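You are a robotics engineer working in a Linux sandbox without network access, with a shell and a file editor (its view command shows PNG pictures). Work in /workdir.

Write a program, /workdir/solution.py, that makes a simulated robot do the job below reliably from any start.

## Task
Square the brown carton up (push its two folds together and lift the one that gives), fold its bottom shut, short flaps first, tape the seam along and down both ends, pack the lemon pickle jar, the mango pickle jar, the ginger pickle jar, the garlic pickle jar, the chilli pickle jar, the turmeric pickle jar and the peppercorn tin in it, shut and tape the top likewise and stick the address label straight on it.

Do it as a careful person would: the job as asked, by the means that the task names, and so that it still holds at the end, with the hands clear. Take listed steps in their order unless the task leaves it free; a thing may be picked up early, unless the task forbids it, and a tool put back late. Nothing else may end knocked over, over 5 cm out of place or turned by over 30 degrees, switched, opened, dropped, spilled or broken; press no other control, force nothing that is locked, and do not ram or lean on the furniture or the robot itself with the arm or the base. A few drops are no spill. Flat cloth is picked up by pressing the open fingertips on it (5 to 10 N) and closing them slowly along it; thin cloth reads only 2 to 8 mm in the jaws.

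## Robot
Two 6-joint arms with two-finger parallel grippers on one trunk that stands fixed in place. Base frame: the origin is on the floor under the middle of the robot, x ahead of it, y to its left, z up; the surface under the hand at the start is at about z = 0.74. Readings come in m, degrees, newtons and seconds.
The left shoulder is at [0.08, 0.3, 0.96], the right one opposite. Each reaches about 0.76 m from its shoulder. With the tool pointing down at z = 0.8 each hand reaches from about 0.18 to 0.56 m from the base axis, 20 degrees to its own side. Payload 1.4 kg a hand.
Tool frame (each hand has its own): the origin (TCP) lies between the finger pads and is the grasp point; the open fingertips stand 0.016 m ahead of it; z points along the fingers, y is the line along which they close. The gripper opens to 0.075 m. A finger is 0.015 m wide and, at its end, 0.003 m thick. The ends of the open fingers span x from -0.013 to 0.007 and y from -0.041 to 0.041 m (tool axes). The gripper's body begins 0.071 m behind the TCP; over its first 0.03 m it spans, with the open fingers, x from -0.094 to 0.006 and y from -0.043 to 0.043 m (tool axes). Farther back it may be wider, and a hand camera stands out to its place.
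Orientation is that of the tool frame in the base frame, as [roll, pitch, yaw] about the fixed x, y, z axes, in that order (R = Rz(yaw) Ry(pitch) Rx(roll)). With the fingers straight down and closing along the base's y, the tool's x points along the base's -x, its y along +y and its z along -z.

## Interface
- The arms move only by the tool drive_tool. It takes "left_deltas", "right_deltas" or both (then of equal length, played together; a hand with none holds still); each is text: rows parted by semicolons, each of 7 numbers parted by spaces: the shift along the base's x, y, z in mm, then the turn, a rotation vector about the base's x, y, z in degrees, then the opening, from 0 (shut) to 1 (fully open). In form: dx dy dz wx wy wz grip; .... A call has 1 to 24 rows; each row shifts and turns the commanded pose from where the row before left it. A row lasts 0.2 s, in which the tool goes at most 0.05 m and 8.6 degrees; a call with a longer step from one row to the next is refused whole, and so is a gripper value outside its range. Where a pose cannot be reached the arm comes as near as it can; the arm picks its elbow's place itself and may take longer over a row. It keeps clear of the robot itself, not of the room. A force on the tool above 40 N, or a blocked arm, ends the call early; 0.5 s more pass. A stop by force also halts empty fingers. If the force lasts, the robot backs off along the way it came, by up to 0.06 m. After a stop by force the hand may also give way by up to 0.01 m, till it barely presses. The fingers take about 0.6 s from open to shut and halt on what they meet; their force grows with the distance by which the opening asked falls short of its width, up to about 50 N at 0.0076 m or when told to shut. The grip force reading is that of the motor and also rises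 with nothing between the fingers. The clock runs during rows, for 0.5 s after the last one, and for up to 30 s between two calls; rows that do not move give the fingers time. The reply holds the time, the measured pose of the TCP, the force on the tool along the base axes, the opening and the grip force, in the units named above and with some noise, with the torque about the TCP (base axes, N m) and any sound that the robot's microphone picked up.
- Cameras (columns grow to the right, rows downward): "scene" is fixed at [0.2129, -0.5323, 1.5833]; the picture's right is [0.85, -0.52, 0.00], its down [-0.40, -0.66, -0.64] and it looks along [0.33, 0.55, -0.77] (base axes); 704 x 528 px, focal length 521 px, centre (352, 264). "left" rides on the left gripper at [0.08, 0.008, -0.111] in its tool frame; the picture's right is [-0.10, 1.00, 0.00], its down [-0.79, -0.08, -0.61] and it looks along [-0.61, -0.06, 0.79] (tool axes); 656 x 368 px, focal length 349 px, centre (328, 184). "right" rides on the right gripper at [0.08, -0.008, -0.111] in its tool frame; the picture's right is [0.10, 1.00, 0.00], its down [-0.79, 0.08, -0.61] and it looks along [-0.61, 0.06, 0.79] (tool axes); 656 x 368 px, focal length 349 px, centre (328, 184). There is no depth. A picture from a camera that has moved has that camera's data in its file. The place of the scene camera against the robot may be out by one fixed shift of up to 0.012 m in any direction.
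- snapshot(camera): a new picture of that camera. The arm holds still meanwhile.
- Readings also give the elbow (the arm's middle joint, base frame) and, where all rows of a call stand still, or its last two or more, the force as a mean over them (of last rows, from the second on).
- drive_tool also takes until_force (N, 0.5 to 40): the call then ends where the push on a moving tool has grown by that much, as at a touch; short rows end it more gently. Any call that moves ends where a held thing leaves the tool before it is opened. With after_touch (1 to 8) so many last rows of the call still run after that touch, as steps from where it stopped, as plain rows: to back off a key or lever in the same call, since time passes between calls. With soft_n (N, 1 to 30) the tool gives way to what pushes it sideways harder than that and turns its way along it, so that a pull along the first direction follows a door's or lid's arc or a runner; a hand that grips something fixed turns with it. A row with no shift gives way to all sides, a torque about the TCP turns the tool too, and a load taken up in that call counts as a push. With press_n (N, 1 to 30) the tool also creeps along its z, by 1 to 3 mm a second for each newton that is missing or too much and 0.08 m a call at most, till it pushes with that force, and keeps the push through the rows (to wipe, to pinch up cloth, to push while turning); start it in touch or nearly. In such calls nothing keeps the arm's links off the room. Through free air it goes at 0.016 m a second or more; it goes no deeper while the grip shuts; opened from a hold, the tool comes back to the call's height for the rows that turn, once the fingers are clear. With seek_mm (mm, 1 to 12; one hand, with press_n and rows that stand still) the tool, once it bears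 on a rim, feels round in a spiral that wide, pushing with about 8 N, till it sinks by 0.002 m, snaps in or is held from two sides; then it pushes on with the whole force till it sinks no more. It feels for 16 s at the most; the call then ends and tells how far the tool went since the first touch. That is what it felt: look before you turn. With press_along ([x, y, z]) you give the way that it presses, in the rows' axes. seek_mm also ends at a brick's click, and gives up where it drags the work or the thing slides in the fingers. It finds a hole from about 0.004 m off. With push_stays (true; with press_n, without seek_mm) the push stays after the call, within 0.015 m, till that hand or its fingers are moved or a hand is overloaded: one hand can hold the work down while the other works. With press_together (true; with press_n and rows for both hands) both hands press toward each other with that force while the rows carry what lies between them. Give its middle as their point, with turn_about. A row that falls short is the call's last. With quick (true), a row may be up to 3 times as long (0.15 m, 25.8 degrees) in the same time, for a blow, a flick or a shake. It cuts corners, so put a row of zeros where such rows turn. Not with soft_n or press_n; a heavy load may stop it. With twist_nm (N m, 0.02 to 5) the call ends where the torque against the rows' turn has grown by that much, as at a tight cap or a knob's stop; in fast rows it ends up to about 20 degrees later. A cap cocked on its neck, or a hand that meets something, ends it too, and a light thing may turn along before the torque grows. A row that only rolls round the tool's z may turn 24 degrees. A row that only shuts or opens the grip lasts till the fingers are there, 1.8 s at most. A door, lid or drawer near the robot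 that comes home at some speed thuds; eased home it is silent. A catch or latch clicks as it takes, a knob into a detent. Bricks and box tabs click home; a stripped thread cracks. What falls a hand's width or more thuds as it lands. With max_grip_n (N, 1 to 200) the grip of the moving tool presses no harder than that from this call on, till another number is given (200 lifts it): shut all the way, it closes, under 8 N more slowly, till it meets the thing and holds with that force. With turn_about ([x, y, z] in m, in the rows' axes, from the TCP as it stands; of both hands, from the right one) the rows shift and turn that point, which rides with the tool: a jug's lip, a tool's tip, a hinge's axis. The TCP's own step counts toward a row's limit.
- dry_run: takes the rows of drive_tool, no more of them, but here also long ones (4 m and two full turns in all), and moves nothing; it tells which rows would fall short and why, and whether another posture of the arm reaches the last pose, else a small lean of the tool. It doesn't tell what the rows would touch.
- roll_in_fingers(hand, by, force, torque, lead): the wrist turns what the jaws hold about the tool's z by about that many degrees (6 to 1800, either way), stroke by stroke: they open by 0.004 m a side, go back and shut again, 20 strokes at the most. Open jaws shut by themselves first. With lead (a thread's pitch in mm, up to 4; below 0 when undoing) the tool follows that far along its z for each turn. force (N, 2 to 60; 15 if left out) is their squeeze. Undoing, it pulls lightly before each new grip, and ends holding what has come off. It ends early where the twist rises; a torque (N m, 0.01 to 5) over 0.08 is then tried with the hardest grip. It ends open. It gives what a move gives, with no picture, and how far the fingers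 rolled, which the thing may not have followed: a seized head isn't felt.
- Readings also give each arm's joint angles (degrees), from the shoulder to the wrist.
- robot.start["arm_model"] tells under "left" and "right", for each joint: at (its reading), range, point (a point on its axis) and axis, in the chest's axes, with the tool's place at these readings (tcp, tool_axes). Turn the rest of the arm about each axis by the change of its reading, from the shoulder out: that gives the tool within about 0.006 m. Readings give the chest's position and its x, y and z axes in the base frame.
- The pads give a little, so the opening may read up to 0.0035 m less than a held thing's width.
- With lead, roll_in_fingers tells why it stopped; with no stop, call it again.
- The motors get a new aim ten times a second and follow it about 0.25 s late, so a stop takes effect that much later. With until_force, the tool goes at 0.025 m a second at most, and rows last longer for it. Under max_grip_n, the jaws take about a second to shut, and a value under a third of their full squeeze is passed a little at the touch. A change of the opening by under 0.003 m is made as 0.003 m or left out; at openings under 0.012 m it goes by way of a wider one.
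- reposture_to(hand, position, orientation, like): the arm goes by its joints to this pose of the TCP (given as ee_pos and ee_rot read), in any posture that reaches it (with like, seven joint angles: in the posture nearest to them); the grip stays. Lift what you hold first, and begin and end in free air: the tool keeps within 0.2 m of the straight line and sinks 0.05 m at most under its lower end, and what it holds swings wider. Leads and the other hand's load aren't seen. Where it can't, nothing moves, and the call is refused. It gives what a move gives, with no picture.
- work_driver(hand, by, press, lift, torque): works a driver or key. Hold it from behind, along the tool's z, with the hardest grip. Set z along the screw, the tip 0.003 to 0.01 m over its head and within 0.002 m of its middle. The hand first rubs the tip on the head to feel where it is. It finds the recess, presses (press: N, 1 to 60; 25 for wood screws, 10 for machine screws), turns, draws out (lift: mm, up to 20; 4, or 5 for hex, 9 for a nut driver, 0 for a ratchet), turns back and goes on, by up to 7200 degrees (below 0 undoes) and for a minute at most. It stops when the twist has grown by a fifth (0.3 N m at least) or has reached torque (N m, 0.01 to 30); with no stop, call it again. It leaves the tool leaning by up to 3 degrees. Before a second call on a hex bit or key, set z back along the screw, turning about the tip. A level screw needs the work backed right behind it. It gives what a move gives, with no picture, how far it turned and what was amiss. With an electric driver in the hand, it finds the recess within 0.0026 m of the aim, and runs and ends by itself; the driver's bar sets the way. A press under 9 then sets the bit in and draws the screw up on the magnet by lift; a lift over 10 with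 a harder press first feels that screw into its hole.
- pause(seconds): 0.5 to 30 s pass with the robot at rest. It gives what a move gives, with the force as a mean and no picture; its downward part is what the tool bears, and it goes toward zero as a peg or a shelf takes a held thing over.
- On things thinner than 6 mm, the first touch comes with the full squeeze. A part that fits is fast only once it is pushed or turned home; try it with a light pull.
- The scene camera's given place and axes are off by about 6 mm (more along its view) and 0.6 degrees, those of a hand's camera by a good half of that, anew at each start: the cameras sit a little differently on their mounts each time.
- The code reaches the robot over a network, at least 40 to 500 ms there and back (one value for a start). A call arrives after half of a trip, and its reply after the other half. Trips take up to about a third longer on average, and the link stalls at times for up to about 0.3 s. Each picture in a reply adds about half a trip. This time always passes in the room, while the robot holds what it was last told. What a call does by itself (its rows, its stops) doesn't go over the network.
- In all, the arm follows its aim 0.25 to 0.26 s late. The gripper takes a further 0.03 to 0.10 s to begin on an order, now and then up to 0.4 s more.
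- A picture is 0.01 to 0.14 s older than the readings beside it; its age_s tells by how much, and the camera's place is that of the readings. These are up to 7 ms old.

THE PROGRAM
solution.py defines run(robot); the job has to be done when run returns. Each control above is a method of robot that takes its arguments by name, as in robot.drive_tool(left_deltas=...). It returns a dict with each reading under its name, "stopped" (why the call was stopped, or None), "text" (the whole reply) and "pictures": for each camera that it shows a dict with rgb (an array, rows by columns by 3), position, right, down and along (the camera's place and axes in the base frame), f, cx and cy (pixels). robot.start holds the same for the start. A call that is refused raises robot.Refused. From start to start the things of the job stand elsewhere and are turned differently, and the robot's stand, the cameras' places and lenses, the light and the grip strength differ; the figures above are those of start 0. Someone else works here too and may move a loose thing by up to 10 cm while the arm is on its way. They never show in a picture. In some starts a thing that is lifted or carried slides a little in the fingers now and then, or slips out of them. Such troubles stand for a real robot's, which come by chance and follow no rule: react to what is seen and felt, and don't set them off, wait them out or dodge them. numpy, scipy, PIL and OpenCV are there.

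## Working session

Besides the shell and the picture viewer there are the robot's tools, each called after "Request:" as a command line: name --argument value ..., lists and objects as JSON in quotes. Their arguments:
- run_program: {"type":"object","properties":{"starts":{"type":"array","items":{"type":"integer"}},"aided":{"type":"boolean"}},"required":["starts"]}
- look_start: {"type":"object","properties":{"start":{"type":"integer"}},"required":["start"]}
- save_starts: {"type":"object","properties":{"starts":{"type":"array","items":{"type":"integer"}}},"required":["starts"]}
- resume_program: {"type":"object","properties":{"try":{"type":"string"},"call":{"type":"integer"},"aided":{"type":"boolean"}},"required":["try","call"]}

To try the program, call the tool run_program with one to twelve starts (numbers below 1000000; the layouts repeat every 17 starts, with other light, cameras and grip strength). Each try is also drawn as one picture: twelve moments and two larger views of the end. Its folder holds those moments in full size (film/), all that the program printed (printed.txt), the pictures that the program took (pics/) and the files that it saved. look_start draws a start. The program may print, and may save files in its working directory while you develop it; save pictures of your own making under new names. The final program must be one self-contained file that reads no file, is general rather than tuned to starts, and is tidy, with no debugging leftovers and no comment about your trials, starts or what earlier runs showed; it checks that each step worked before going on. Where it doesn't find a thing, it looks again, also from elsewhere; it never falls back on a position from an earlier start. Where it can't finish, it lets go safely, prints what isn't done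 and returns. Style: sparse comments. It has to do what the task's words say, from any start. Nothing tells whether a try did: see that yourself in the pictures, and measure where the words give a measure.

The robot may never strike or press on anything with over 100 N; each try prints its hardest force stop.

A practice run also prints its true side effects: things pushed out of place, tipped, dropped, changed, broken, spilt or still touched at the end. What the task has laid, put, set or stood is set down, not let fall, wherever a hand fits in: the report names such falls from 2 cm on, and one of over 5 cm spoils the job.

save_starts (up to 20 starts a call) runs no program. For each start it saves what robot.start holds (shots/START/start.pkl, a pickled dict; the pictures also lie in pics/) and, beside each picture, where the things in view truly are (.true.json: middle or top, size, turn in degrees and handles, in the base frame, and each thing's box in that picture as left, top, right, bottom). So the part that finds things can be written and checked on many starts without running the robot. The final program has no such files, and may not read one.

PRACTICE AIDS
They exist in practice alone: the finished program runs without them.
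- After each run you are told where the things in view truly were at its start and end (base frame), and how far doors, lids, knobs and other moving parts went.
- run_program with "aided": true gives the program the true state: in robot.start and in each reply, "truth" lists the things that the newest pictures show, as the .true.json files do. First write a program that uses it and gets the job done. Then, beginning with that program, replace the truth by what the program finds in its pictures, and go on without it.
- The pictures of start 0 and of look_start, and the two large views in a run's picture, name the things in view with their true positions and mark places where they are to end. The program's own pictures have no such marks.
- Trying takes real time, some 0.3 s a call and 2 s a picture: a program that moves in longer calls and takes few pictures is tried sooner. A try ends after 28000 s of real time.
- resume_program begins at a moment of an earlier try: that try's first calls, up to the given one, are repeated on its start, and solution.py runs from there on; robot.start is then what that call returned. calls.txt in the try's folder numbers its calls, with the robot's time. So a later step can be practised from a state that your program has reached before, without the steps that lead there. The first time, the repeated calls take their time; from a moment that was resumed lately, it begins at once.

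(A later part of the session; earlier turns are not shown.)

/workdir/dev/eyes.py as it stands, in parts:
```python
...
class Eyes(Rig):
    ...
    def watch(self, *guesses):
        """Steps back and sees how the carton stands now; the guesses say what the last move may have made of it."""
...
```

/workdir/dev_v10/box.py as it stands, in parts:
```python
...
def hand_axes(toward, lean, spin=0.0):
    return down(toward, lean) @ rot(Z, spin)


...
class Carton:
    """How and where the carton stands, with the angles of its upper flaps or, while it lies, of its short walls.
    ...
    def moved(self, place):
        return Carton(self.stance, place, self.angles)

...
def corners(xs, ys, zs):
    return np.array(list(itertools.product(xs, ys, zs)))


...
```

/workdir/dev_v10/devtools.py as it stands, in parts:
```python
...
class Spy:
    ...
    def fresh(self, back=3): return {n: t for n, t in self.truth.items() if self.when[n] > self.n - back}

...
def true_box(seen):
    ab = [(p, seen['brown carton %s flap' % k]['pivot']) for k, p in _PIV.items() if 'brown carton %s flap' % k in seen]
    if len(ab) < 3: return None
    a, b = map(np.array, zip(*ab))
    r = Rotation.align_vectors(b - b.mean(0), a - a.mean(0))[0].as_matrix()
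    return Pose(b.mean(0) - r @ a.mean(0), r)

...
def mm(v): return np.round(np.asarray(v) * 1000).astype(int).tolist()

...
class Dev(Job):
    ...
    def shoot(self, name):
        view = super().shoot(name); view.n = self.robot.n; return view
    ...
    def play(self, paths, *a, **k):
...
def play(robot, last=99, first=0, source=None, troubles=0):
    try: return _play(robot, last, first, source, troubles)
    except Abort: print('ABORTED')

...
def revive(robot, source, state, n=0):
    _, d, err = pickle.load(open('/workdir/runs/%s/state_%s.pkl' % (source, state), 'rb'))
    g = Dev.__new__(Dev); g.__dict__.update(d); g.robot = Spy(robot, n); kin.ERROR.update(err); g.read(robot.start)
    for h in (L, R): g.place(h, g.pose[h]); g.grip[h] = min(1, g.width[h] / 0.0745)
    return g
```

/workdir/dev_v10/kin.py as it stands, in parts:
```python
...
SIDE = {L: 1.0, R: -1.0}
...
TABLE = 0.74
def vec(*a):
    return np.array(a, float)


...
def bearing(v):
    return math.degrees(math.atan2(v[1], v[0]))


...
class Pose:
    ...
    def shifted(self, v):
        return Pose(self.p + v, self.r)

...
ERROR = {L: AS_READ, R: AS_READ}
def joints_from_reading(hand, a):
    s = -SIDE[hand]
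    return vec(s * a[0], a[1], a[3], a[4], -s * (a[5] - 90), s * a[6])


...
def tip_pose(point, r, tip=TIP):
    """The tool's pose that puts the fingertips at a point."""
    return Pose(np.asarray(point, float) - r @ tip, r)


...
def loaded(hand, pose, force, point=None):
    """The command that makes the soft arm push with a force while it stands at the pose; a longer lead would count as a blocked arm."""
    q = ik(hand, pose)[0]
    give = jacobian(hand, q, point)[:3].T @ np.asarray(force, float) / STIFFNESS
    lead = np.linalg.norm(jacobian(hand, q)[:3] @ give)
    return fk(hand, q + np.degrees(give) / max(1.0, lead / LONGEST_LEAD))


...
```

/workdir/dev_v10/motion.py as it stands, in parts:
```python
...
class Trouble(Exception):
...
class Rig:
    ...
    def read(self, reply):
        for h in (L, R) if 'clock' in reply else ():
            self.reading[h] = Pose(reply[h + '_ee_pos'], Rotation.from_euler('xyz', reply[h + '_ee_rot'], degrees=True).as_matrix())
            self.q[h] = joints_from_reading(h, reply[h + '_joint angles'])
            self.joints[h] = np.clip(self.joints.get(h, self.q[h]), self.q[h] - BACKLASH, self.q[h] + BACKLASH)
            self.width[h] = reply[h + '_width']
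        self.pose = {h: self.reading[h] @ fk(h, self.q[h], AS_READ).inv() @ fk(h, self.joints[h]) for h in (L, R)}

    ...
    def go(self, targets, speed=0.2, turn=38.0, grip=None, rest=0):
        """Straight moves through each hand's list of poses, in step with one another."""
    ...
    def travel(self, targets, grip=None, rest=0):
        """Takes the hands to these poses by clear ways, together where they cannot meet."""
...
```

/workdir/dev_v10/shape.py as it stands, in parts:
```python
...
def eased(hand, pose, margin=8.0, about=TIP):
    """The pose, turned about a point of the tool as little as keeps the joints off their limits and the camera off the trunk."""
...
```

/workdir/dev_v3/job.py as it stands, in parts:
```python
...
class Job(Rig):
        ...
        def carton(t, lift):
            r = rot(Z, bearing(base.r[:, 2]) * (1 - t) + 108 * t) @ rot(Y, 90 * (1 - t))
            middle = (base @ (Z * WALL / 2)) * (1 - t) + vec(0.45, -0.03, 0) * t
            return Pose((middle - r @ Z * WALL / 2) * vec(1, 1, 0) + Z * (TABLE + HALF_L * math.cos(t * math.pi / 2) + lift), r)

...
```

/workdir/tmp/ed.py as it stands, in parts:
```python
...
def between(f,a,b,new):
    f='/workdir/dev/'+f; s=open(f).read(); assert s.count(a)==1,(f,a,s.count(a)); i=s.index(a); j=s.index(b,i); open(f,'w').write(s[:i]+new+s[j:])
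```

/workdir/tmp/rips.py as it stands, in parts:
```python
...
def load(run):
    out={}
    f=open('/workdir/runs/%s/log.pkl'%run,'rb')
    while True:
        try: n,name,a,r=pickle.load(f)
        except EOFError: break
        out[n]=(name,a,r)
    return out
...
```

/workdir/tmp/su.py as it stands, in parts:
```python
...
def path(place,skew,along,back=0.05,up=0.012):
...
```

```bash
cd /workdir/runs; for s in 48:254:266 63:273:283 63:299:309 51:228:238; do IFS=: read n a b <<< "$s"; echo "== $n"; awk -v a=$a -v b=$b '{k=substr($1,2)+0; if(k>=a&&k<=b)print}' 106_start$n/moves.txt | cut -c1-150; done; cd ../tmp; cat > cb.py <<'EOF'
import sys; from w import *
run=sys.argv[1]; a,b=map(int,sys.argv[2:4])
for n,name,ar,r in log(run):
    if a<=n<=b:
        T={t['name']:t for t in r.get('truth',[])}; c=T.get('brown carton'); f=true_box(T)
        if c: print(n,name,mm(c['centre']),c['yaw'],c['tilt'], f and (mm(f.p), np.round(f.r[:,0],2), np.round(f.r[:,2],2)))
EOF
python cb.py 106_start48 253 270;  python cb.py 106_start63 272 284; python cb.py 106_start51 227 238
```

```text
== 48
#254 l tip[448, 41, 922] miss[-1, -2, 2] F[1, -1, 1] w75 r tip[313, -92, 921] miss[2, 3, 3] F[3, -1, 0] w75
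#255 l tip[431, 23, 914] miss[-4, -6, 5] F[4, 1, 1] w75 r tip[332, -70, 917] miss[3, 4, 3] F[-1, -2, 0] w75
#256 l tip[427, 20, 912] miss[-32, -36, 28] F[6, 11, 2] w75 r tip[335, -71, 917] miss[24, 14, 40] F[-8, -11, 2] w75
#257 l tip[431, 17, 943] miss[-32, -33, 27] F[3, 9, -3] w75 r tip[339, -73, 938] miss[23, 15, 43] F[-6, -6, -4] w75
#258 l tip[462, 2, 987] miss[-40, -32, 24] F[7, 8, -2] w75 r tip[369, -91, 977] miss[20, 14, 37] F[-10, -8, -2] w75
#259 l tip[501, -17, 1030] miss[-47, -31, 17] F[10, 7, 0] w75 r tip[410, -111, 1008] miss[17, 18, 36] F[-11, -8, -3] w75
#260 l tip[520, -21, 999] miss[-55, -37, 15] F[7, 9, 0] w75 r tip[422, -112, 996] miss[17, 12, 18] F[-6, -9, 4] w75
#261 l tip[526, -24, 984] miss[-57, -40, -6] F[-1, 12, 4] w75 r tip[425, -114, 987] miss[22, 10, -6] F[-10, -13, 9] w75
#262 l tip[532, -5, 975] miss[3, 8, -13] F[7, -2, 3] w75 r tip[423, -137, 985] miss[2, -9, -23] F[2, 2, 3] w75
#263 l tip[534, 31, 970] miss[0, -1, 5] F[-6, 0, -3] w75 r tip[414, -166, 987] miss[-1, -3, -10] F[3, 0, 1] w75
#264 l tip[264, 299, 1088] miss[-1, -1, 3] F[0, 0, 2] w0 r tip[410, -391, 1089] miss[0, 0, 1] F[0, 1, -2] w0
== 63
#273 l tip[463, 37, 919] miss[2, -1, 4] F[-4, -1, 0] w75 r tip[328, -86, 923] miss[-1, 2, 1] F[3, -2, 1] w75
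#274 l tip[452, 21, 918] miss[-6, -6, 2] F[-9, 2, -1] w75 r tip[345, -65, 914] miss[3, 2, 5] F[-4, -3, 1] w75
#275 l tip[449, 17, 917] miss[-38, -36, 24] F[8, 10, 3] w75 r tip[347, -65, 913] miss[27, 11, 44] F[-11, -9, -2] w75
#276 l tip[449, 14, 952] miss[-36, -32, 20] F[6, 6, -2] w75 r tip[346, -68, 933] miss[28, 11, 49] F[-7, -5, -4] w75
#277 l tip[470, -5, 999] miss[-41, -27, 14] F[16, 6, 1] w75 r tip[367, -87, 971] miss[27, 12, 42] F[-10, -6, -2] w75
#278 l tip[500, -21, 1045] miss[-45, -27, 4] F[13, 7, 2] w75 r tip[403, -107, 1004] miss[24, 14, 40] F[-12, -7, -3] w75
#279 l tip[520, -25, 1006] miss[-54, -33, 10] F[-1, 10, 0] w75 r tip[410, -106, 994] miss[29, 7, 19] F[-9, -9, 3] w75
#280 l tip[532, -29, 981] miss[-61, -35, -1] F[6, 8, 1] w75 r tip[411, -99, 980] miss[35, -5, 0] F[-9, -7, 6] w75
#281 l tip[536, 2, 964] miss[1, 0, 0] F[-1, -1, -1] w75 r tip[422, -137, 972] miss[2, -9, -12] F[3, 1, 2] w75
#282 l tip[534, 29, 969] miss[2, -1, 7] F[-9, 0, -2] w75 r tip[410, -166, 974] miss[2, -3, 1] F[1, 1, -2] w75
#283 l tip[266, 297, 1094] miss[-3, 1, -4] F[0, 1, 1] w0 r tip[410, -390, 1087] miss[0, -2, 3] F[1, 0, -2] w0
== 63
#299 l tip[407, 4, 923] miss[-2, -1, 1] F[0, 0, 2] w75 r tip[369, -179, 921] miss[1, 1, 3] F[2, -2, 2] w75
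#300 l tip[402, -20, 912] miss[-3, -7, 7] F[1, 4, 0] w75 r tip[374, -153, 918] miss[1, 5, 2] F[3, -5, 1] w75
#301 l tip[400, -22, 913] miss[-29, -32, 28] F[2, 14, 0] w75 r tip[374, -151, 919] miss[-3, 28, 26] F[0, -14, 0] w75
#302 l tip[388, -11, 926] miss[-12, -31, 42] F[-4, 12, -2] w75 r tip[382, -136, 951] miss[-14, 24, 21] F[3, -14, 1] w75
#303 l tip[442, -3, 978] miss[-29, -34, 31] F[-5, 13, -1] w75 r tip[407, -124, 985] miss[-13, 28, 24] F[-1, -13, -1] w75
#304 l tip[500, -13, 1023] miss[-46, -34, 23] F[-4, 11, -2] w75 r tip[420, -115, 1010] miss[8, 21, 34] F[-9, -10, -4] w75
#305 l tip[519, -19, 996] miss[-56, -38, 17] F[6, 12, 0] w75 r tip[436, -119, 996] miss[5, 18, 18] F[-7, -10, 3] w75
#306 l tip[521, -23, 955] miss[-52, -40, 23] F[-6, 11, -1] w75 r tip[438, -124, 954] miss[10, 20, 27] F[-5, -10, 3] w75
#307 l tip[537, 2, 959] miss[-3, 1, 3] F[8, 0, 1] w75 r tip[427, -146, 960] miss[-1, -1, 2] F[2, 2, 0] w75
#308 l tip[534, 31, 962] miss[0, -1, 13] F[-5, 0, -2] w75 r tip[412, -168, 974] miss[2, -2, 2] F[0, 1, -1] w75
#309 l tip[261, 298, 1090] miss[1, 0, 1] F[1, 0, 1] w0 r tip[412, -390, 1091] miss[-2, -2, -1] F[1, 1, 0] w0
== 51
#228 l tip[446, 32, 920] miss[0, 1, 4] F[-6, 0, 0] w75 r tip[321, -106, 923] miss[0, 3, 0] F[2, -1, 1] w75
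#229 l tip[430, 15, 918] miss[-4, -5, 2] F[7, 1, 0] w75 r tip[336, -82, 914] miss[4, 4, 4] F[-4, -3, 0] w75
#230 l tip[427, 12, 920] miss[-33, -32, 22] F[5, 10, 0] w75 r tip[339, -82, 915] miss[22, 14, 36] F[-7, -9, -3] w75
#231 l tip[431, 10, 946] miss[-32, -29, 25] F[-2, 8, -2] w75 r tip[342, -82, 938] miss[21, 15, 39] F[-6, -5, -3] w75
#232 l tip[461, -3, 987] miss[-35, -29, 26] F[6, 8, 0] w75 r tip[371, -95, 976] miss[18, 15, 34] F[-10, -8, -2] w75
#233 l tip[501, -19, 1030] miss[-44, -27, 19] F[1, 8, -2] w75 r tip[409, -110, 1010] miss[17, 17, 33] F[-12, -7, -4] w75
#234 l tip[512, -23, 999] miss[-44, -33, 17] F[6, 9, 1] w75 r tip[425, -119, 980] miss[14, 19, 33] F[-4, -9, 2] w75
#235 l tip[519, -26, 965] miss[-46, -36, 15] F[3, 10, 1] w75 r tip[430, -121, 956] miss[16, 18, 24] F[-7, -9, 2] w75
#236 l tip[535, 2, 961] miss[0, 1, 2] F[-11, 1, -2] w75 r tip[423, -146, 960] miss[2, 0, 0] F[5, -1, 0] w75
#237 l tip[536, 29, 976] miss[0, 1, 0] F[0, -1, 0] w75 r tip[412, -170, 974] miss[1, 1, 1] F[1, 1, -2] w75
#238 l tip[262, 297, 1092] miss[1, 1, -2] F[1, 1, 2] w0 r tip[412, -392, 1091] miss[-2, 0, 0] F[0, 1, -2] w0
253 snapshot [376, -134, 869] -43.0 90 None
254 drive_tool [376, -134, 869] -43.0 90 ([432, -77, 869], array([-0.72,  0.7 ,  0.  ]), array([-0.01, -0.01, -1.  ]))
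255 drive_tool [375, -135, 869] -43.0 90 ([431, -76, 868], array([-0.72,  0.69,  0.01]), array([-0.01,  0.  , -1.  ]))
256 drive_tool [379, -136, 869] -41.0 90 ([436, -76, 869], array([-0.74,  0.68, -0.01]), array([ 0.02,  0.  , -1.  ]))
257 drive_tool [387, -138, 877] -38.0 90 ([437, -75, 877], array([-0.77,  0.63,  0.1 ]), array([-0.08,  0.06, -1.  ]))
258 drive_tool [411, -149, 898] -37.0 89 ([461, -85, 898], array([-0.73,  0.58,  0.35]), array([-0.28,  0.22, -0.94]))
259 drive_tool [436, -152, 908] -32.0 86 ([484, -88, 913], array([-0.58,  0.39,  0.71]), array([-0.55,  0.46, -0.7 ]))
260 drive_tool [445, -153, 906] -37.0 88 ([495, -91, 907], array([-0.53,  0.42,  0.74]), array([-0.57,  0.47, -0.67]))
261 drive_tool [448, -152, 906] -37.0 88 ([498, -89, 907], array([-0.52,  0.41,  0.75]), array([-0.58,  0.48, -0.66]))
262 drive_tool [444, -152, 906] -33.0 88 ([492, -85, 906], array([-0.57,  0.4 ,  0.72]), array([-0.58,  0.43, -0.69]))
263 drive_tool [443, -167, 904] -22.0 83 ([484, -96, 912], array([-0.62,  0.27,  0.74]), array([-0.6 ,  0.44, -0.67]))
264 drive_tool [658, -144, 857] 173.0 89 None
265 snapshot [658, -144, 857] 173.0 89 None
266 snapshot [658, -144, 857] 173.0 89 None
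267 snapshot [658, -144, 857] 173.0 89 None
268 drive_tool [658, -144, 857] 173.0 89 ([664, -64, 857], array([ 0.63, -0.06,  0.77]), array([-0.77,  0.06,  0.63]))
269 snapshot [658, -144, 857] 173.0 89 ([664, -64, 857], array([ 0.63, -0.06,  0.77]), array([-0.77,  0.06,  0.63]))
270 snapshot [658, -144, 857] 173.0 89 ([664, -64, 857], array([ 0.63, -0.06,  0.77]), array([-0.77,  0.06,  0.63]))
272 snapshot [384, -131, 869] -47.0 90 ([446, -77, 869], array([-0.68,  0.74, -0.  ]), array([ 0., -0., -1.]))
273 drive_tool [384, -131, 869] -47.0 90 ([443, -76, 869], array([-0.68,  0.74, -0.  ]), array([-0.01, -0.01, -1.  ]))
274 drive_tool [385, -131, 869] -46.0 90 ([443, -76, 869], array([-0.68,  0.73, -0.  ]), array([-0.01, -0.01, -1.  ]))
275 drive_tool [384, -132, 869] -46.0 90 ([442, -77, 869], array([-0.68,  0.73, -0.  ]), array([-0.01, -0.01, -1.  ]))
276 drive_tool [385, -133, 881] -44.0 87 ([441, -74, 884], array([-0.71,  0.69,  0.13]), array([-0.07,  0.12, -0.99]))
277 drive_tool [405, -146, 900] -41.0 84 ([460, -86, 908], array([-0.69,  0.6 ,  0.4 ]), array([-0.23,  0.34, -0.91]))
278 drive_tool [436, -154, 917] -35.0 83 ([487, -92, 927], array([-0.62,  0.44,  0.65]), array([-0.44,  0.5 , -0.75]))
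279 drive_tool [442, -154, 907] -39.0 84 ([497, -96, 916], array([-0.59,  0.48,  0.65]), array([-0.42,  0.51, -0.75]))
280 drive_tool [436, -152, 907] -51.0 89 ([499, -101, 908], array([-0.5 ,  0.63,  0.6 ]), array([-0.37,  0.47, -0.8 ]))
281 drive_tool [478, -181, 906] -28.0 90 ([516, -108, 906], array([-0.75,  0.41,  0.52]), array([-0.46,  0.25, -0.85]))
282 drive_tool [481, -191, 906] -14.0 90 ([501, -112, 906], array([-0.82,  0.22,  0.53]), array([-0.51,  0.14, -0.85]))
283 drive_tool [445, -181, 869] -8.0 90 ([457, -102, 869], array([-0.99,  0.15,  0.  ]), array([-0.  , -0.01, -1.  ]))
284 snapshot [445, -181, 869] -8.0 90 ([457, -102, 869], array([-0.99,  0.15,  0.  ]), array([-0.  , -0.01, -1.  ]))
227 snapshot [383, -137, 869] -39.0 90 None
228 drive_tool [383, -137, 869] -39.0 90 ([438, -75, 869], array([-0.76,  0.65, -0.01]), array([ 0.02,  0.  , -1.  ]))
229 drive_tool [383, -139, 869] -39.0 90 ([435, -78, 869], array([-0.76,  0.65,  0.  ]), array([-0.01, -0.01, -1.  ]))
230 drive_tool [384, -140, 869] -38.0 90 ([435, -79, 869], array([-0.77,  0.64,  0.  ]), array([-0.01, -0.01, -1.  ]))
231 drive_tool [387, -141, 883] -38.0 89 ([437, -78, 884], array([-0.76,  0.63,  0.15]), array([-0.11,  0.11, -0.99]))
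232 drive_tool [409, -148, 903] -38.0 89 ([460, -85, 903], array([-0.7 ,  0.57,  0.43]), array([-0.34,  0.27, -0.9 ]))
233 drive_tool [394, -119, 908] 72.0 88 ([442, -54, 910], array([ 0.01, -0.03,  1.  ]), array([-0.81,  0.59,  0.02]))
234 drive_tool [422, -138, 877] -26.0 88 ([467, -72, 878], array([-0.17,  0.1 ,  0.98]), array([-0.81,  0.55, -0.2 ]))
235 drive_tool [416, -131, 853] 57.0 88 ([461, -65, 855], array([-0.01, -0.02,  1.  ]), array([-0.83,  0.56,  0.01]))
236 drive_tool [415, -133, 853] 57.0 88 ([458, -66, 855], array([-0.01, -0.02,  1.  ]), array([-0.84,  0.53,  0.01]))
237 drive_tool [415, -133, 853] 57.0 88 ([459, -64, 855], array([-0.01, -0.02,  1.  ]), array([-0.84,  0.55, -0.  ]))
238 drive_tool [415, -133, 853] 57.0 88 ([459, -65, 855], array([-0.02, -0.02,  1.  ]), array([-0.83,  0.56, -0.01]))
```

```bash
cd /workdir/tmp; cat > tv.py <<'EOF'
import sys; from w import *
pads={L: vec(-0.003, 0.0375, 0.016), R: vec(-0.003, -0.0375, 0.016)}
for d in sys.argv[1:]:
    run=os.path.basename(d); notes=open(d+'/notes.txt').read()
    if '== 7' not in notes or not os.path.exists(d+'/state_7.pkl'): continue
    k=int(re.search(r'== 7.*call (\d+)',notes).group(1)); ERROR.update(pickle.load(open(d+'/state_7.pkl','rb'))[2]); out=[]
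    for n,name,a,r in log(run):
        if k+3<=n<=k+8 and 'clock' in r:
            T={t['name']:t for t in r.get('truth',[])}; f=true_box(T)
            P={h:fk(h,joints_from_reading(h,r[h+'_joint angles']))@pads[h] for h in (L,R)}
            s='%d/%d'%(P[L][2]*1e3,P[R][2]*1e3)
            if f:
                up=f.r[:,0]*np.sign(f.r[:,0]@vec(-.7,.7,1)); th=np.degrees(np.arctan2(up[2],-f.r[2,2])); low=(f@corners((-.11,.11),(-.08,.08),(-.048,.129)))[:,2].min()-TABLE
                loc=f.inv()@((P[L]+P[R])/2)
                s+=' a%d r%d low%d'%(th,np.degrees(np.arcsin(f.r[2,1])),low*1e3)
                if n in (k+3,k+6): s+=' (%d,%d)'%(abs(loc[0])*1e3,(-loc[2]-.048)*1e3)
            out.append(s)
    print(run[:3],run[9:],' | '.join(out[:1]+out[2:]))
EOF
python tv.py ../runs/106_* ../runs/104_* ../runs/097_*
```

```text
106 48 879/884 a0 r0 low-2 (77,-33) | 954/944 a20 r0 low-1 | 996/977 a45 r2 low0 (79,-23) | 964/963 a47 r0 low-1 | 949/952 a48 r0 low-1
106 51 886/882 a0 r0 low-1 (71,-32) | 954/944 a25 r0 low0 | 997/978 a91 r1 low57 (78,-34) | 965/948 a78 r0 low4 | 930/923 a90 r1 low3
106 52 885/881 a0 r0 low-2 (77,-32) | 960/942 a24 r2 low-1 | 1002/977 a90 r3 low55 (80,-36) | 970/950 a75 r1 low-1 | 934/924 a90 r1 low3
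106 54 885/882 a0 r0 low-2 (72,-33) | 967/941 a25 r5 low-2 | 1004/974 a80 r5 low30 (82,-36) | 970/947 a77 r2 low-1 | 938/926 a88 r0 low1
106 58 883/884 a0 r0 low-1 (77,-32) | 958/943 a23 r4 low-1 | 1003/973 a84 r7 low40 (76,-33) | 980/955 a69 r9 low-1 | 928/918 a90 r0 low4
106 59 878/882 a0 r0 low-1 (74,-36) | 959/943 a25 r3 low-1 | 1001/977 a96 r2 low53 (79,-42) | 970/946 a77 r3 low0 | 938/924 a90 r1 low3
106 60 889/879 a0 r0 low-1 (76,-32) | 974/934 a22 r8 low-1 | 1007/969 a35 r7 low9 (82,-31) | 982/955 a34 r7 low-2 | 923/922 a15 r2 low0
106 62 881/882 a0 r0 low-1 (71,-34) | 953/948 a27 r1 low-2 | 995/984 a83 r0 low48 (75,-35) | 958/953 a77 r-1 low3 | 934/922 a90 r1 low3
106 63 885/882 a0 r0 low-1 (71,-33) | 966/939 a23 r5 low-1 | 1011/973 a40 r6 low9 (78,-28) | 971/961 a40 r5 low-1 | 947/945 a36 r0 low-1
106 64 878/881 a0 r0 low-1 (72,-36) | 961/942 a25 r4 low-1 | 1005/976 a93 r6 low54 (77,-36) | 967/947 a78 r4 low1 | 933/924 a90 r3 low3
106 66 882/879 a0 r0 low-2 (72,-35) | 954/943 a27 r0 low-1 | 1002/974 a85 r4 low44 (78,-36) | 969/946 a77 r3 low0 | 933/921 a90 r1 low3
106 67 882/882 a0 r0 low-2 (71,-34) | 966/939 a23 r6 low-1 | 1014/972 a92 r10 low48 (82,-37) | 977/953 a71 r10 low-1 | 925/918 a89 r1 low3
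104 10 881/881 a0 r0 low-1 (78,-34) | 960/940 a24 r2 low-1 | 1005/973 a86 r7 low42 (79,-37) | 975/947 a75 r7 low-1 | 933/920 a90 r2 low3
104 11 877/882 a0 r0 low0 (72,-36) | 958/944 a26 r3 low-1 | 996/976 a94 r2 low52 (78,-38) | 965/948 a77 r1 low1 | 933/924 a89 r0 low3
104 13 876/880 a0 r0 low-2 (72,-37) | 960/945 a27 r2 low-1 | 997/978 a88 r1 low56 (75,-36) | 963/947 a76 r0 low1 | 934/922 a90 r0 low3
104 14 876/879 a0 r0 low-2 (76,-38) | 951/943 a25 r0 low-1 | 994/977 a99 r0 low50 (80,-42) | 957/947 a83 r-1 low4 | 934/926 a90 r1 low3
104 15 886/884 a0 r0 low-1 (72,-30) | 955/942 a24 r1 low-1 | 997/978 a88 r1 low55 (75,-32) | 961/951 a79 r-1 low5 | 934/921 a90 r1 low3
104 2 882/883 a0 r0 low-1 (75,-33) | 960/943 a24 r3 low-1 | 1004/974 a91 r6 low52 (78,-37) | 967/946 a79 r3 low0 | 933/925 a90 r1 low3
104 3 887/884 a0 r0 low-2 (74,-31) | 961/940 a21 r2 low0 | 1000/976 a84 r2 low41 (80,-31) | 967/951 a76 r2 low0 | 927/922 a90 r1 low3
104 4 882/881 a0 r0 low0 (73,-34) | 961/941 a24 r4 low-1 | 1002/972 a88 r5 low49 (76,-36) | 971/946 a75 r3 low0 | 935/919 a88 r2 low2
104 5 877/882 a0 r0 low-2 (72,-36) | 957/945 a26 r2 low-1 | 999/974 a97 r1 low50 (81,-39) | 962/946 a81 r0 low4 | 935/924 a90 r1 low3
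104 6 879/878 a0 r0 low-1 (77,-38) | 965/937 a24 r7 low-1 | 1012/969 a85 r11 low38 (81,-41) | 978/939 a85 r10 low5 | 943/925 a90 r9 low2
104 7 886/882 a0 r0 low-2 (78,-32) | 965/941 a24 r4 low-1 | 1005/972 a84 r6 low38 (79,-33) | 970/945 a79 r3 low0 | 932/924 a90 r1 low3
104 9 890/881 a0 r0 low0 (69,-31) | 967/940 a24 r3 low-1 | 1010/973 a82 r7 low38 (78,-31) | 972/952 a73 r3 low-1 | 927/918 a90 r1 low3
```

```bash
cd /workdir; cat > solution.py <<'EOF'
import sys; sys.path.insert(0,'/workdir/dev')
from devtools import *
def run(robot):
    self=revive(robot,'106_start63',7,272) if 0 else None
    n, d, err = pickle.load(open('/workdir/runs/106_start63/state_7.pkl', 'rb'))
    self = Dev.__new__(Dev); self.__dict__.update(d); self.robot = Spy(robot, n); kin.ERROR.update(err)
    box, goal = self.carton.frame, self.carton.moved(TURNING).frame
    axes, pads = {L: (112, 60, 270), R: (-84, 60, 90)}, {L: vec(-0.003, 0.0375, 0.016), R: vec(-0.003, -0.0375, 0.016)}
    bias = {h: 0.008 * Z for h in axes}
    def hands(t, x, z, off=0.0, push=12.0):
        at, poses = box.toward(goal, t), {}
        for h, (toward, lean, spin) in axes.items():
            point = at @ vec(x, -SIDE[h] * (HALF_W + off), z)
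            pose = eased(h, tip_pose(point, hand_axes(bearing(at.r[:, 0]) + toward, lean, spin), pads[h]), 8, pads[h])
            poses[h] = loaded(h, pose, SIDE[h] * push * at.r[:, 1], point).shifted(bias[h])
        return poses
    def tell(tag):
        f=true_box(self.robot.fresh(1)); s='%s %s %s'%(tag,mm(self.pose[L]@pads[L]),mm(self.pose[R]@pads[R]))
        if f:
            up=f.r[:,0]*np.sign(f.r[:,0]@vec(-.7,.7,1)); s+=' a%d r%d low%d'%(np.degrees(np.arctan2(up[2],-f.r[2,2])),np.degrees(np.arcsin(f.r[2,1])),1e3*((f@corners((-.11,.11),(-.08,.08),(-.048,.129)))[:,2].min()-TABLE))
        print(s,[round(t['now']) for n,t in self.robot.fresh(1).items() if 'top flap' in n])
    self.travel(hands(0, 0.072, -0.034, 0.03, 0), grip={L: 1, R: 1})
    for h in axes:
        miss = box @ vec(0.072, 0, -0.034) - self.pose[h] @ pads[h]
        bias[h] = bias[h] + 0.7 * box.r @ (box.r.T @ miss * vec(1, 0, 1))
    self.go(hands(0, 0.072, -0.034, push=0), speed=0.08)
    self.go(hands(0, 0.072, -0.034), speed=0.08)
    for step in ((0.2, 0.07, -0.005), (0.6, 0.04, 0.035), (1, 0, 0.072)):
        self.go(hands(*step), speed=0.08); tell(step)
    for c in (L,R,'scene'): self.shoot(c)
    for step in ((1,0,.072),(1,0,.082),(1,0,.092),(1,0,.102),(1,0,.102,0,9),(1,0,.102,0,7)):
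        self.go(hands(*step), speed=0.08); tell(step)
    for c in (L,R,'scene'): self.shoot(c)
EOF
```

```text
(no output)
```

Request:
resume_program --try "106_start63" --call 272 --aided true

```text
start 63: the program ran to its end; ended at 418 s after 18 calls; force stops 0; side effects: pc carton is still touched; pc carton back is still touched; picture: runs/107_start63/film.png
truly, at the start (base frame, m): brown carton middle [0.449, -0.055, 0.742], turned -83.0 degrees; lemon pickle jar middle [0.316, 0.128, 0.775], turned 96.0 degrees; brown carton inside top [0.407, -0.06, 0.823], turned -83.0 degrees; mango pickle jar middle [0.463, 0.352, 0.775], turned -175.0 degrees; ginger pickle jar middle [0.501, 0.265, 0.775], turned -133.0 degrees; garlic pickle jar middle [0.566, 0.153, 0.775], turned -18.0 degrees; chilli pickle jar middle [0.622, 0.281, 0.775], turned 155.0 degrees; turmeric pickle jar middle [0.674, 0.08, 0.775], turned -58.0 degrees; peppercorn tin middle [0.433, 0.132, 0.766], turned 103.0 degrees; address label middle [0.778, -0.341, 0.815], turned -95.0 degrees; brown carton left bottom flap middle [0.361, -0.035, 0.748], turned to 0.0 degrees (shut 90.0, open 0.0); brown carton front bottom flap middle [0.361, -0.066, 0.742], turned to 0.0 degrees (shut 90.0, open 0.0); brown carton back bottom flap middle [0.381, -0.224, 0.751], turned to 0.0 degrees (shut 90.0, open 0.0); brown carton left wall middle [0.445, -0.025, 0.748], turned to 2.0 degrees (shut 90.0, open 0.0); brown carton right bottom flap middle [0.389, -0.254, 0.745], turned to -0.0 degrees (shut 90.0, open 0.0); brown carton back wall middle [0.469, -0.213, 0.751], turned to 178.0 degrees (shut 90.0, open 0.0)
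truly, at the end (base frame, m): brown carton middle [0.422, -0.128, 0.925], turned -3.0 degrees; lemon pickle jar middle [0.374, 0.318, 0.775], turned 134.0 degrees; mango pickle jar middle [0.463, 0.352, 0.775], turned -175.0 degrees; ginger pickle jar middle [0.315, 0.257, 0.775], turned -138.0 degrees; garlic pickle jar middle [0.414, 0.417, 0.775], turned 2.0 degrees; chilli pickle jar middle [0.622, 0.281, 0.775], turned 155.0 degrees; turmeric pickle jar middle [0.489, 0.428, 0.775], turned -5.0 degrees; peppercorn tin middle [0.336, 0.398, 0.766], turned 147.0 degrees; address label middle [0.778, -0.341, 0.815], turned -95.0 degrees; brown carton left wall middle [0.433, -0.06, 1.044], turned to 89.0 degrees (shut 90.0, open 0.0); brown carton left bottom flap middle [0.479, -0.088, 1.017], turned to 90.9 degrees (shut 90.0, open 0.0); brown carton front bottom flap middle [0.481, -0.124, 0.945], turned to 90.3 degrees (shut 90.0, open 0.0); brown carton left top flap middle [0.369, -0.009, 1.02], turned to 0.9 degrees (shut 90.0, open 0.0); brown carton back wall middle [0.517, 0.003, 0.952], turned to 91.0 degrees (shut 90.0, open 0.0); brown carton back bottom flap middle [0.53, -0.058, 0.957], turned to 90.3 degrees (shut 90.0, open 0.0); brown carton front top flap middle [0.356, -0.074, 0.901], turned to 1.0 degrees (shut 90.0, open 0.0)
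truly, parts that move: brown carton left bottom flap turns from 90 (shut) to 0 (open) degrees: 0 at the start, -0.9 to 165.4 on the way, 90.9 at the end; brown carton front bottom flap turns from 90 (shut) to 0 (open) degrees: 0 at the start, -2.7 to 90.4 on the way, 90.3 at the end; brown carton back bottom flap turns from 90 (shut) to 0 (open) degrees: 0 at the start, -15.7 to 90.4 on the way, 90.3 at the end; brown carton left wall turns from 90 (shut) to 0 (open) degrees: 2 at the start, 2 to 135 on the way, 89 at the end; brown carton right bottom flap turns from 90 (shut) to 0 (open) degrees: -0 at the start, -0 to 169.5 on the way, 92.5 at the end; brown carton back wall turns from 90 (shut) to 0 (open) degrees: 178 at the start, 45 to 178 on the way, 91 at the end; brown carton left top flap turns from 90 (shut) to 0 (open) degrees: 0 at the start, 0 to 4 on the way, 0.9 at the end; brown carton front top flap turns from 90 (shut) to 0 (open) degrees: 0 at the start, 0 to 1.3 on the way, 1 at the end
(0.2, 0.07, -0.005) [455, 29, 914] [330, -84, 901] a7 r2 low-1 [1]
(0.6, 0.04, 0.035) [477, 9, 966] [352, -102, 940] a23 r5 low-1 [1, 1]
(1, 0, 0.072) [508, -6, 1005] [389, -123, 973] a55 r8 low5 [1]
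(1, 0, 0.072) [508, -7, 1005] [389, -123, 973] a73 r8 low19 [1, 1]
(1, 0, 0.082) [506, -7, 1020] [391, -124, 980] a76 r10 low31 [1, 1]
(1, 0, 0.092) [504, -8, 1034] [391, -124, 988] a76 r12 low41 [1, 1]
(1, 0, 0.102) [504, -7, 1047] [393, -123, 997] a76 r13 low51 [1, 1]
(1, 0, 0.102, 0, 9) [503, -5, 1047] [394, -126, 998] a75 r12 low49 [1, 1]
(1, 0, 0.102, 0, 7) [504, -1, 1044] [398, -128, 999] a73 r9 low46 [1, 1]
```

```bash
cd /workdir/tmp; cat > e2.py <<'EOF'
from ed import *
between('job.py','''        self.travel(hands(0, 0.072, -0.034, 0.03, 0), grip={L: 1, R: 1})''','''    def set_upright''','''        def carry(*steps):
            for step in steps:
                self.go(hands(*step), speed=0.08)
                left, right = (self.pose[h] @ pads[h] for h in axes)
                for h in axes:
                    bias[h] = bias[h] + 0.3 * SIDE[h] * (right - left) * Z
            return (left + right) / 2

        start, rise = (0, 0.072, -0.034), [(0.2, 0.07, -0.005), (0.6, 0.04, 0.035)]
        self.travel(hands(*start, 0.03, 0), grip={L: 1, R: 1})
        for h in axes:
            miss = box @ vec(start[1], 0, start[2]) - self.pose[h] @ pads[h]
            bias[h] = bias[h] + 0.7 * box.r @ (box.r.T @ miss * vec(1, 0, 1))
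        self.go(hands(*start, push=0), speed=0.08)
        self.guesses.append(Carton(ON_END, TURNING))
        pinch = carry(start, *rise, (1, 0, 0.082), (1, 0, 0.088), (1, -0.015, 0.04), (1, -0.022, 0.005))
        if pinch[2] > box.p[2] + 0.024:
            carry(*rise[::-1], start, (*start, 0.03, 0))
            raise Trouble('the carton does not swing onto its end')
        rim = carry((1, -0.022, 0.008, 0.03, 0)) + (WALL - 0.034) * goal.r[:, 0]
        self.carton = Carton(ON_END, (*rim[:2], TURNING[2]))
        self.go({h: self.aim[h].shifted(-0.03 * self.aim[h].r[:, 2]) for h in axes})
        self.watch(self.carton)

''')
EOF
python e2.py; sed -i 's/if k+3<=n<=k+8/if k+3<=n<=k+9/; s/if n in (k+3,k+6)/if n in (k+3,)/' tv.py; cd ..; cat > solution.py <<'EOF'
import sys; sys.path.insert(0,'/workdir/dev')
from devtools import *
def run(robot): play(robot, 7, 7, '106_start63')
EOF
grep -n "^SIDE" dev/kin.py
```

```text
8:SIDE = {L: 1.0, R: -1.0}
```

Request:
resume_program --try "106_start63" --call 272 --aided true

```text
start 63: the program ran to its end; ended at 449 s after 30 calls; force stops 0; side effects: none; picture: runs/108_start63/film.png
truly, at the start (base frame, m): brown carton middle [0.449, -0.055, 0.742], turned -83.0 degrees; lemon pickle jar middle [0.316, 0.128, 0.775], turned 96.0 degrees; brown carton inside top [0.407, -0.06, 0.823], turned -83.0 degrees; mango pickle jar middle [0.463, 0.352, 0.775], turned -175.0 degrees; ginger pickle jar middle [0.501, 0.265, 0.775], turned -133.0 degrees; garlic pickle jar middle [0.566, 0.153, 0.775], turned -18.0 degrees; chilli pickle jar middle [0.622, 0.281, 0.775], turned 155.0 degrees; turmeric pickle jar middle [0.674, 0.08, 0.775], turned -58.0 degrees; peppercorn tin middle [0.433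, 0.132, 0.766], turned 103.0 degrees; address label middle [0.778, -0.341, 0.815], turned -95.0 degrees; brown carton left bottom flap middle [0.361, -0.035, 0.748], turned to 0.0 degrees (shut 90.0, open 0.0); brown carton front bottom flap middle [0.361, -0.066, 0.742], turned to 0.0 degrees (shut 90.0, open 0.0); brown carton back bottom flap middle [0.381, -0.224, 0.751], turned to 0.0 degrees (shut 90.0, open 0.0); brown carton left wall middle [0.445, -0.025, 0.748], turned to 2.0 degrees (shut 90.0, open 0.0); brown carton right bottom flap middle [0.389, -0.254, 0.745], turned to -0.0 degrees (shut 90.0, open 0.0); brown carton back wall middle [0.469, -0.213, 0.751], turned to 178.0 degrees (shut 90.0, open 0.0)
truly, at the end (base frame, m): brown carton middle [0.415, -0.113, 0.79], turned 141.0 degrees; lemon pickle jar middle [0.374, 0.318, 0.775], turned 134.0 degrees; mango pickle jar middle [0.463, 0.352, 0.775], turned -175.0 degrees; ginger pickle jar middle [0.315, 0.257, 0.775], turned -138.0 degrees; garlic pickle jar middle [0.414, 0.417, 0.775], turned 2.0 degrees; chilli pickle jar middle [0.622, 0.281, 0.775], turned 155.0 degrees; turmeric pickle jar middle [0.489, 0.428, 0.775], turned -5.0 degrees; peppercorn tin middle [0.336, 0.398, 0.766], turned 147.0 degrees; address label middle [0.778, -0.341, 0.815], turned -95.0 degrees; red tape gun middle [0.46, -0.394, 0.769], turned 54.0 degrees; brown carton front top flap middle [0.415, -0.113, 0.879], turned to -0.1 degrees (shut 90.0, open 0.0); brown carton right top flap middle [0.379, 0.021, 0.875], turned to 1.3 degrees (shut 90.0, open 0.0); brown carton left top flap middle [0.552, -0.119, 0.875], turned to 0.9 degrees (shut 90.0, open 0.0); lemon half middle [0.485, -0.635, 0.757],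 turned -90.0 degrees; lemon coaster middle [0.485, -0.635, 0.743], turned -90.0 degrees; brown carton right wall middle [0.379, 0.022, 0.79], turned to 89.0 degrees (shut 90.0, open 0.0)
truly, parts that move: brown carton left bottom flap turns from 90 (shut) to 0 (open) degrees: 0 at the start, 0 to 91.7 on the way, 90.9 at the end; brown carton front bottom flap turns from 90 (shut) to 0 (open) degrees: 0 at the start, 0 to 90.4 on the way, 90.3 at the end; brown carton back bottom flap turns from 90 (shut) to 0 (open) degrees: 0 at the start, 0 to 90.4 on the way, 90.3 at the end; brown carton left wall turns from 90 (shut) to 0 (open) degrees: 2 at the start, 2 to 89 on the way, 89 at the end; brown carton right bottom flap turns from 90 (shut) to 0 (open) degrees: -0 at the start, -0 to 92.5 on the way, 92.5 at the end; brown carton back wall turns from 90 (shut) to 0 (open) degrees: 178 at the start, 91 to 178 on the way, 91 at the end; brown carton right wall turns from 90 (shut) to 0 (open) degrees: 89 at the start, 89 to 89 on the way, 89 at the end; brown carton front top flap turns from 90 (shut) to 0 (open) degrees: 0.6 at the start, -0.9 to 1.1 on the way, -0.1 at the end
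done to turn the carton over
```

```bash
cd /workdir/tmp; python tv.py ../runs/108_*; cat ../runs/108*/notes.txt; sed -i "s/106_start63/106_start60/" ../solution.py
```

```text
108 63 880/880 a0 r0 low-2 (71,-36) | 952/944 a26 r0 low-1 | 998/992 a84 r0 low53 | 1002/1001 a77 r-2 low44 | 951/959 a83 r-5 low4 | 937/928 a90 r0 low4
== 7 turn the carton over: call 272 t 403
#287 carton on end [426, -36] [144.   1.  -1.   0.   0.   0.] share 0.94 ERR [0, 5] 1.4 true [nan  1. nan  0.]
#290 flap 0.0025
#302 carton upright [465, -47] [141.   1.   1.   1.   1.   0.] share 0.96 ERR [0, 3] -0.1 true [ 1.  1. -0. nan]
== end: call 302 t 448
```

Request:
resume_program --try "106_start60" --call 301 --aided true

```text
start 60: the program ran to its end; ended at 573 s after 30 calls; force stops 0; side effects: none; picture: runs/109_start60/film.png
truly, at the start (base frame, m): brown carton middle [0.435, 0.03, 0.742], turned -90.0 degrees; lemon pickle jar middle [0.304, 0.19, 0.775], turned 159.0 degrees; brown carton inside top [0.393, 0.03, 0.823], turned -90.0 degrees; mango pickle jar middle [0.59, 0.232, 0.775], turned -38.0 degrees; ginger pickle jar middle [0.498, 0.222, 0.775], turned 166.0 degrees; garlic pickle jar middle [0.527, 0.393, 0.775], turned 61.0 degrees; chilli pickle jar middle [0.62, 0.017, 0.775], turned 95.0 degrees; turmeric pickle jar middle [0.489, 0.304, 0.775], turned -109.0 degrees; peppercorn tin middle [0.64, -0.089, 0.766], turned -167.0 degrees; address label middle [0.65, -0.31, 0.815], turned -90.0 degrees; brown carton back bottom flap middle [0.346, -0.13, 0.751], turned to 0.0 degrees (shut 90.0, open 0.0); brown carton right bottom flap middle [0.35, -0.16, 0.745], turned to -0.0 degrees (shut 90.0, open 0.0); brown carton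 front bottom flap middle [0.346, 0.03, 0.742], turned to 0.0 degrees (shut 90.0, open 0.0); brown carton left bottom flap middle [0.35, 0.06, 0.748], turned to 0.0 degrees (shut 90.0, open 0.0); brown carton back wall middle [0.435, -0.13, 0.751], turned to 178.0 degrees (shut 90.0, open 0.0); brown carton left wall middle [0.435, 0.06, 0.748], turned to 2.0 degrees (shut 90.0, open 0.0)
truly, at the end (base frame, m): brown carton middle [0.419, -0.116, 0.79], turned 142.0 degrees; lemon pickle jar middle [0.571, 0.44, 0.775], turned -161.0 degrees; mango pickle jar middle [0.393, 0.32, 0.775], turned -28.0 degrees; ginger pickle jar middle [0.318, 0.323, 0.775], turned -150.0 degrees; garlic pickle jar middle [0.527, 0.393, 0.775], turned 61.0 degrees; chilli pickle jar middle [0.341, 0.401, 0.775], turned 142.0 degrees; turmeric pickle jar middle [0.556, 0.318, 0.775], turned 178.0 degrees; peppercorn tin middle [0.433, 0.399, 0.766], turned -132.0 degrees; address label middle [0.65, -0.31, 0.815], turned -90.0 degrees; red tape gun middle [0.412, -0.382, 0.769], turned 52.0 degrees; brown carton front top flap middle [0.419, -0.116, 0.879], turned to -0.3 degrees (shut 90.0, open 0.0); brown carton right top flap middle [0.379, 0.018, 0.875], turned to 1.3 degrees (shut 90.0, open 0.0); lemon half middle [0.435, -0.585, 0.757], turned -90.0 degrees; brown carton left top flap middle [0.556, -0.118, 0.875], turned to 0.6 degrees (shut 90.0, open 0.0); lemon coaster middle [0.435, -0.585, 0.743], turned -90.0 degrees; slatted press cage middle [0.345, -0.65, 0.768], turned -90.0 degrees
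truly, parts that move: brown carton back bottom flap turns from 90 (shut) to 0 (open) degrees: 0 at the start, -13.6 to 90.5 on the way, 90.3 at the end; brown carton right bottom flap turns from 90 (shut) to 0 (open) degrees: -0 at the start, -0 to 168.4 on the way, 93.2 at the end; brown carton front bottom flap turns from 90 (shut) to 0 (open) degrees: 0 at the start, -0.3 to 90.4 on the way, 90.3 at the end; brown carton left bottom flap turns from 90 (shut) to 0 (open) degrees: 0 at the start, -0.8 to 165.6 on the way, 90.6 at the end; brown carton back wall turns from 90 (shut) to 0 (open) degrees: 178 at the start, 45 to 178 on the way, 91.7 at the end; brown carton left wall turns from 90 (shut) to 0 (open) degrees: 2 at the start, 2 to 135 on the way, 88.3 at the end; brown carton left top flap turns from 90 (shut) to 0 (open) degrees: 0 at the start, 0 to 2.8 on the way, 0.6 at the end; brown carton front top flap turns from 90 (shut) to 0 (open) degrees: 0 at the start, -1.3 to 1.3 on the way, -0.3 at the end
done to turn the carton over
```

```bash
cd /workdir/tmp; python tv.py ../runs/109_*; cat ../runs/109*/notes.txt
```

```text
109 60 887/879 a0 r0 low-2 (74,-33) | 961/944 a26 r0 low-1 | 986/1005 a46 r-8 low0 | 998/1005 a85 r-4 low44 | 956/952 a86 r0 low2 | 933/943 a90 r0 low3
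== 7 turn the carton over: call 301 t 518
#316 carton on end [421, -35] [149.   0.   0.   0.   0.   0.] share 0.90 ERR [1, 6] 0.4 true [nan  1. nan nan]
#319 flap 0.0025
#331 carton upright [466, -47] [142.   2.   1.   1.   1.   0.] share 0.93 ERR [-1, 4] -0.5 true [ 1.  1. -0. nan]
== end: call 331 t 571
```

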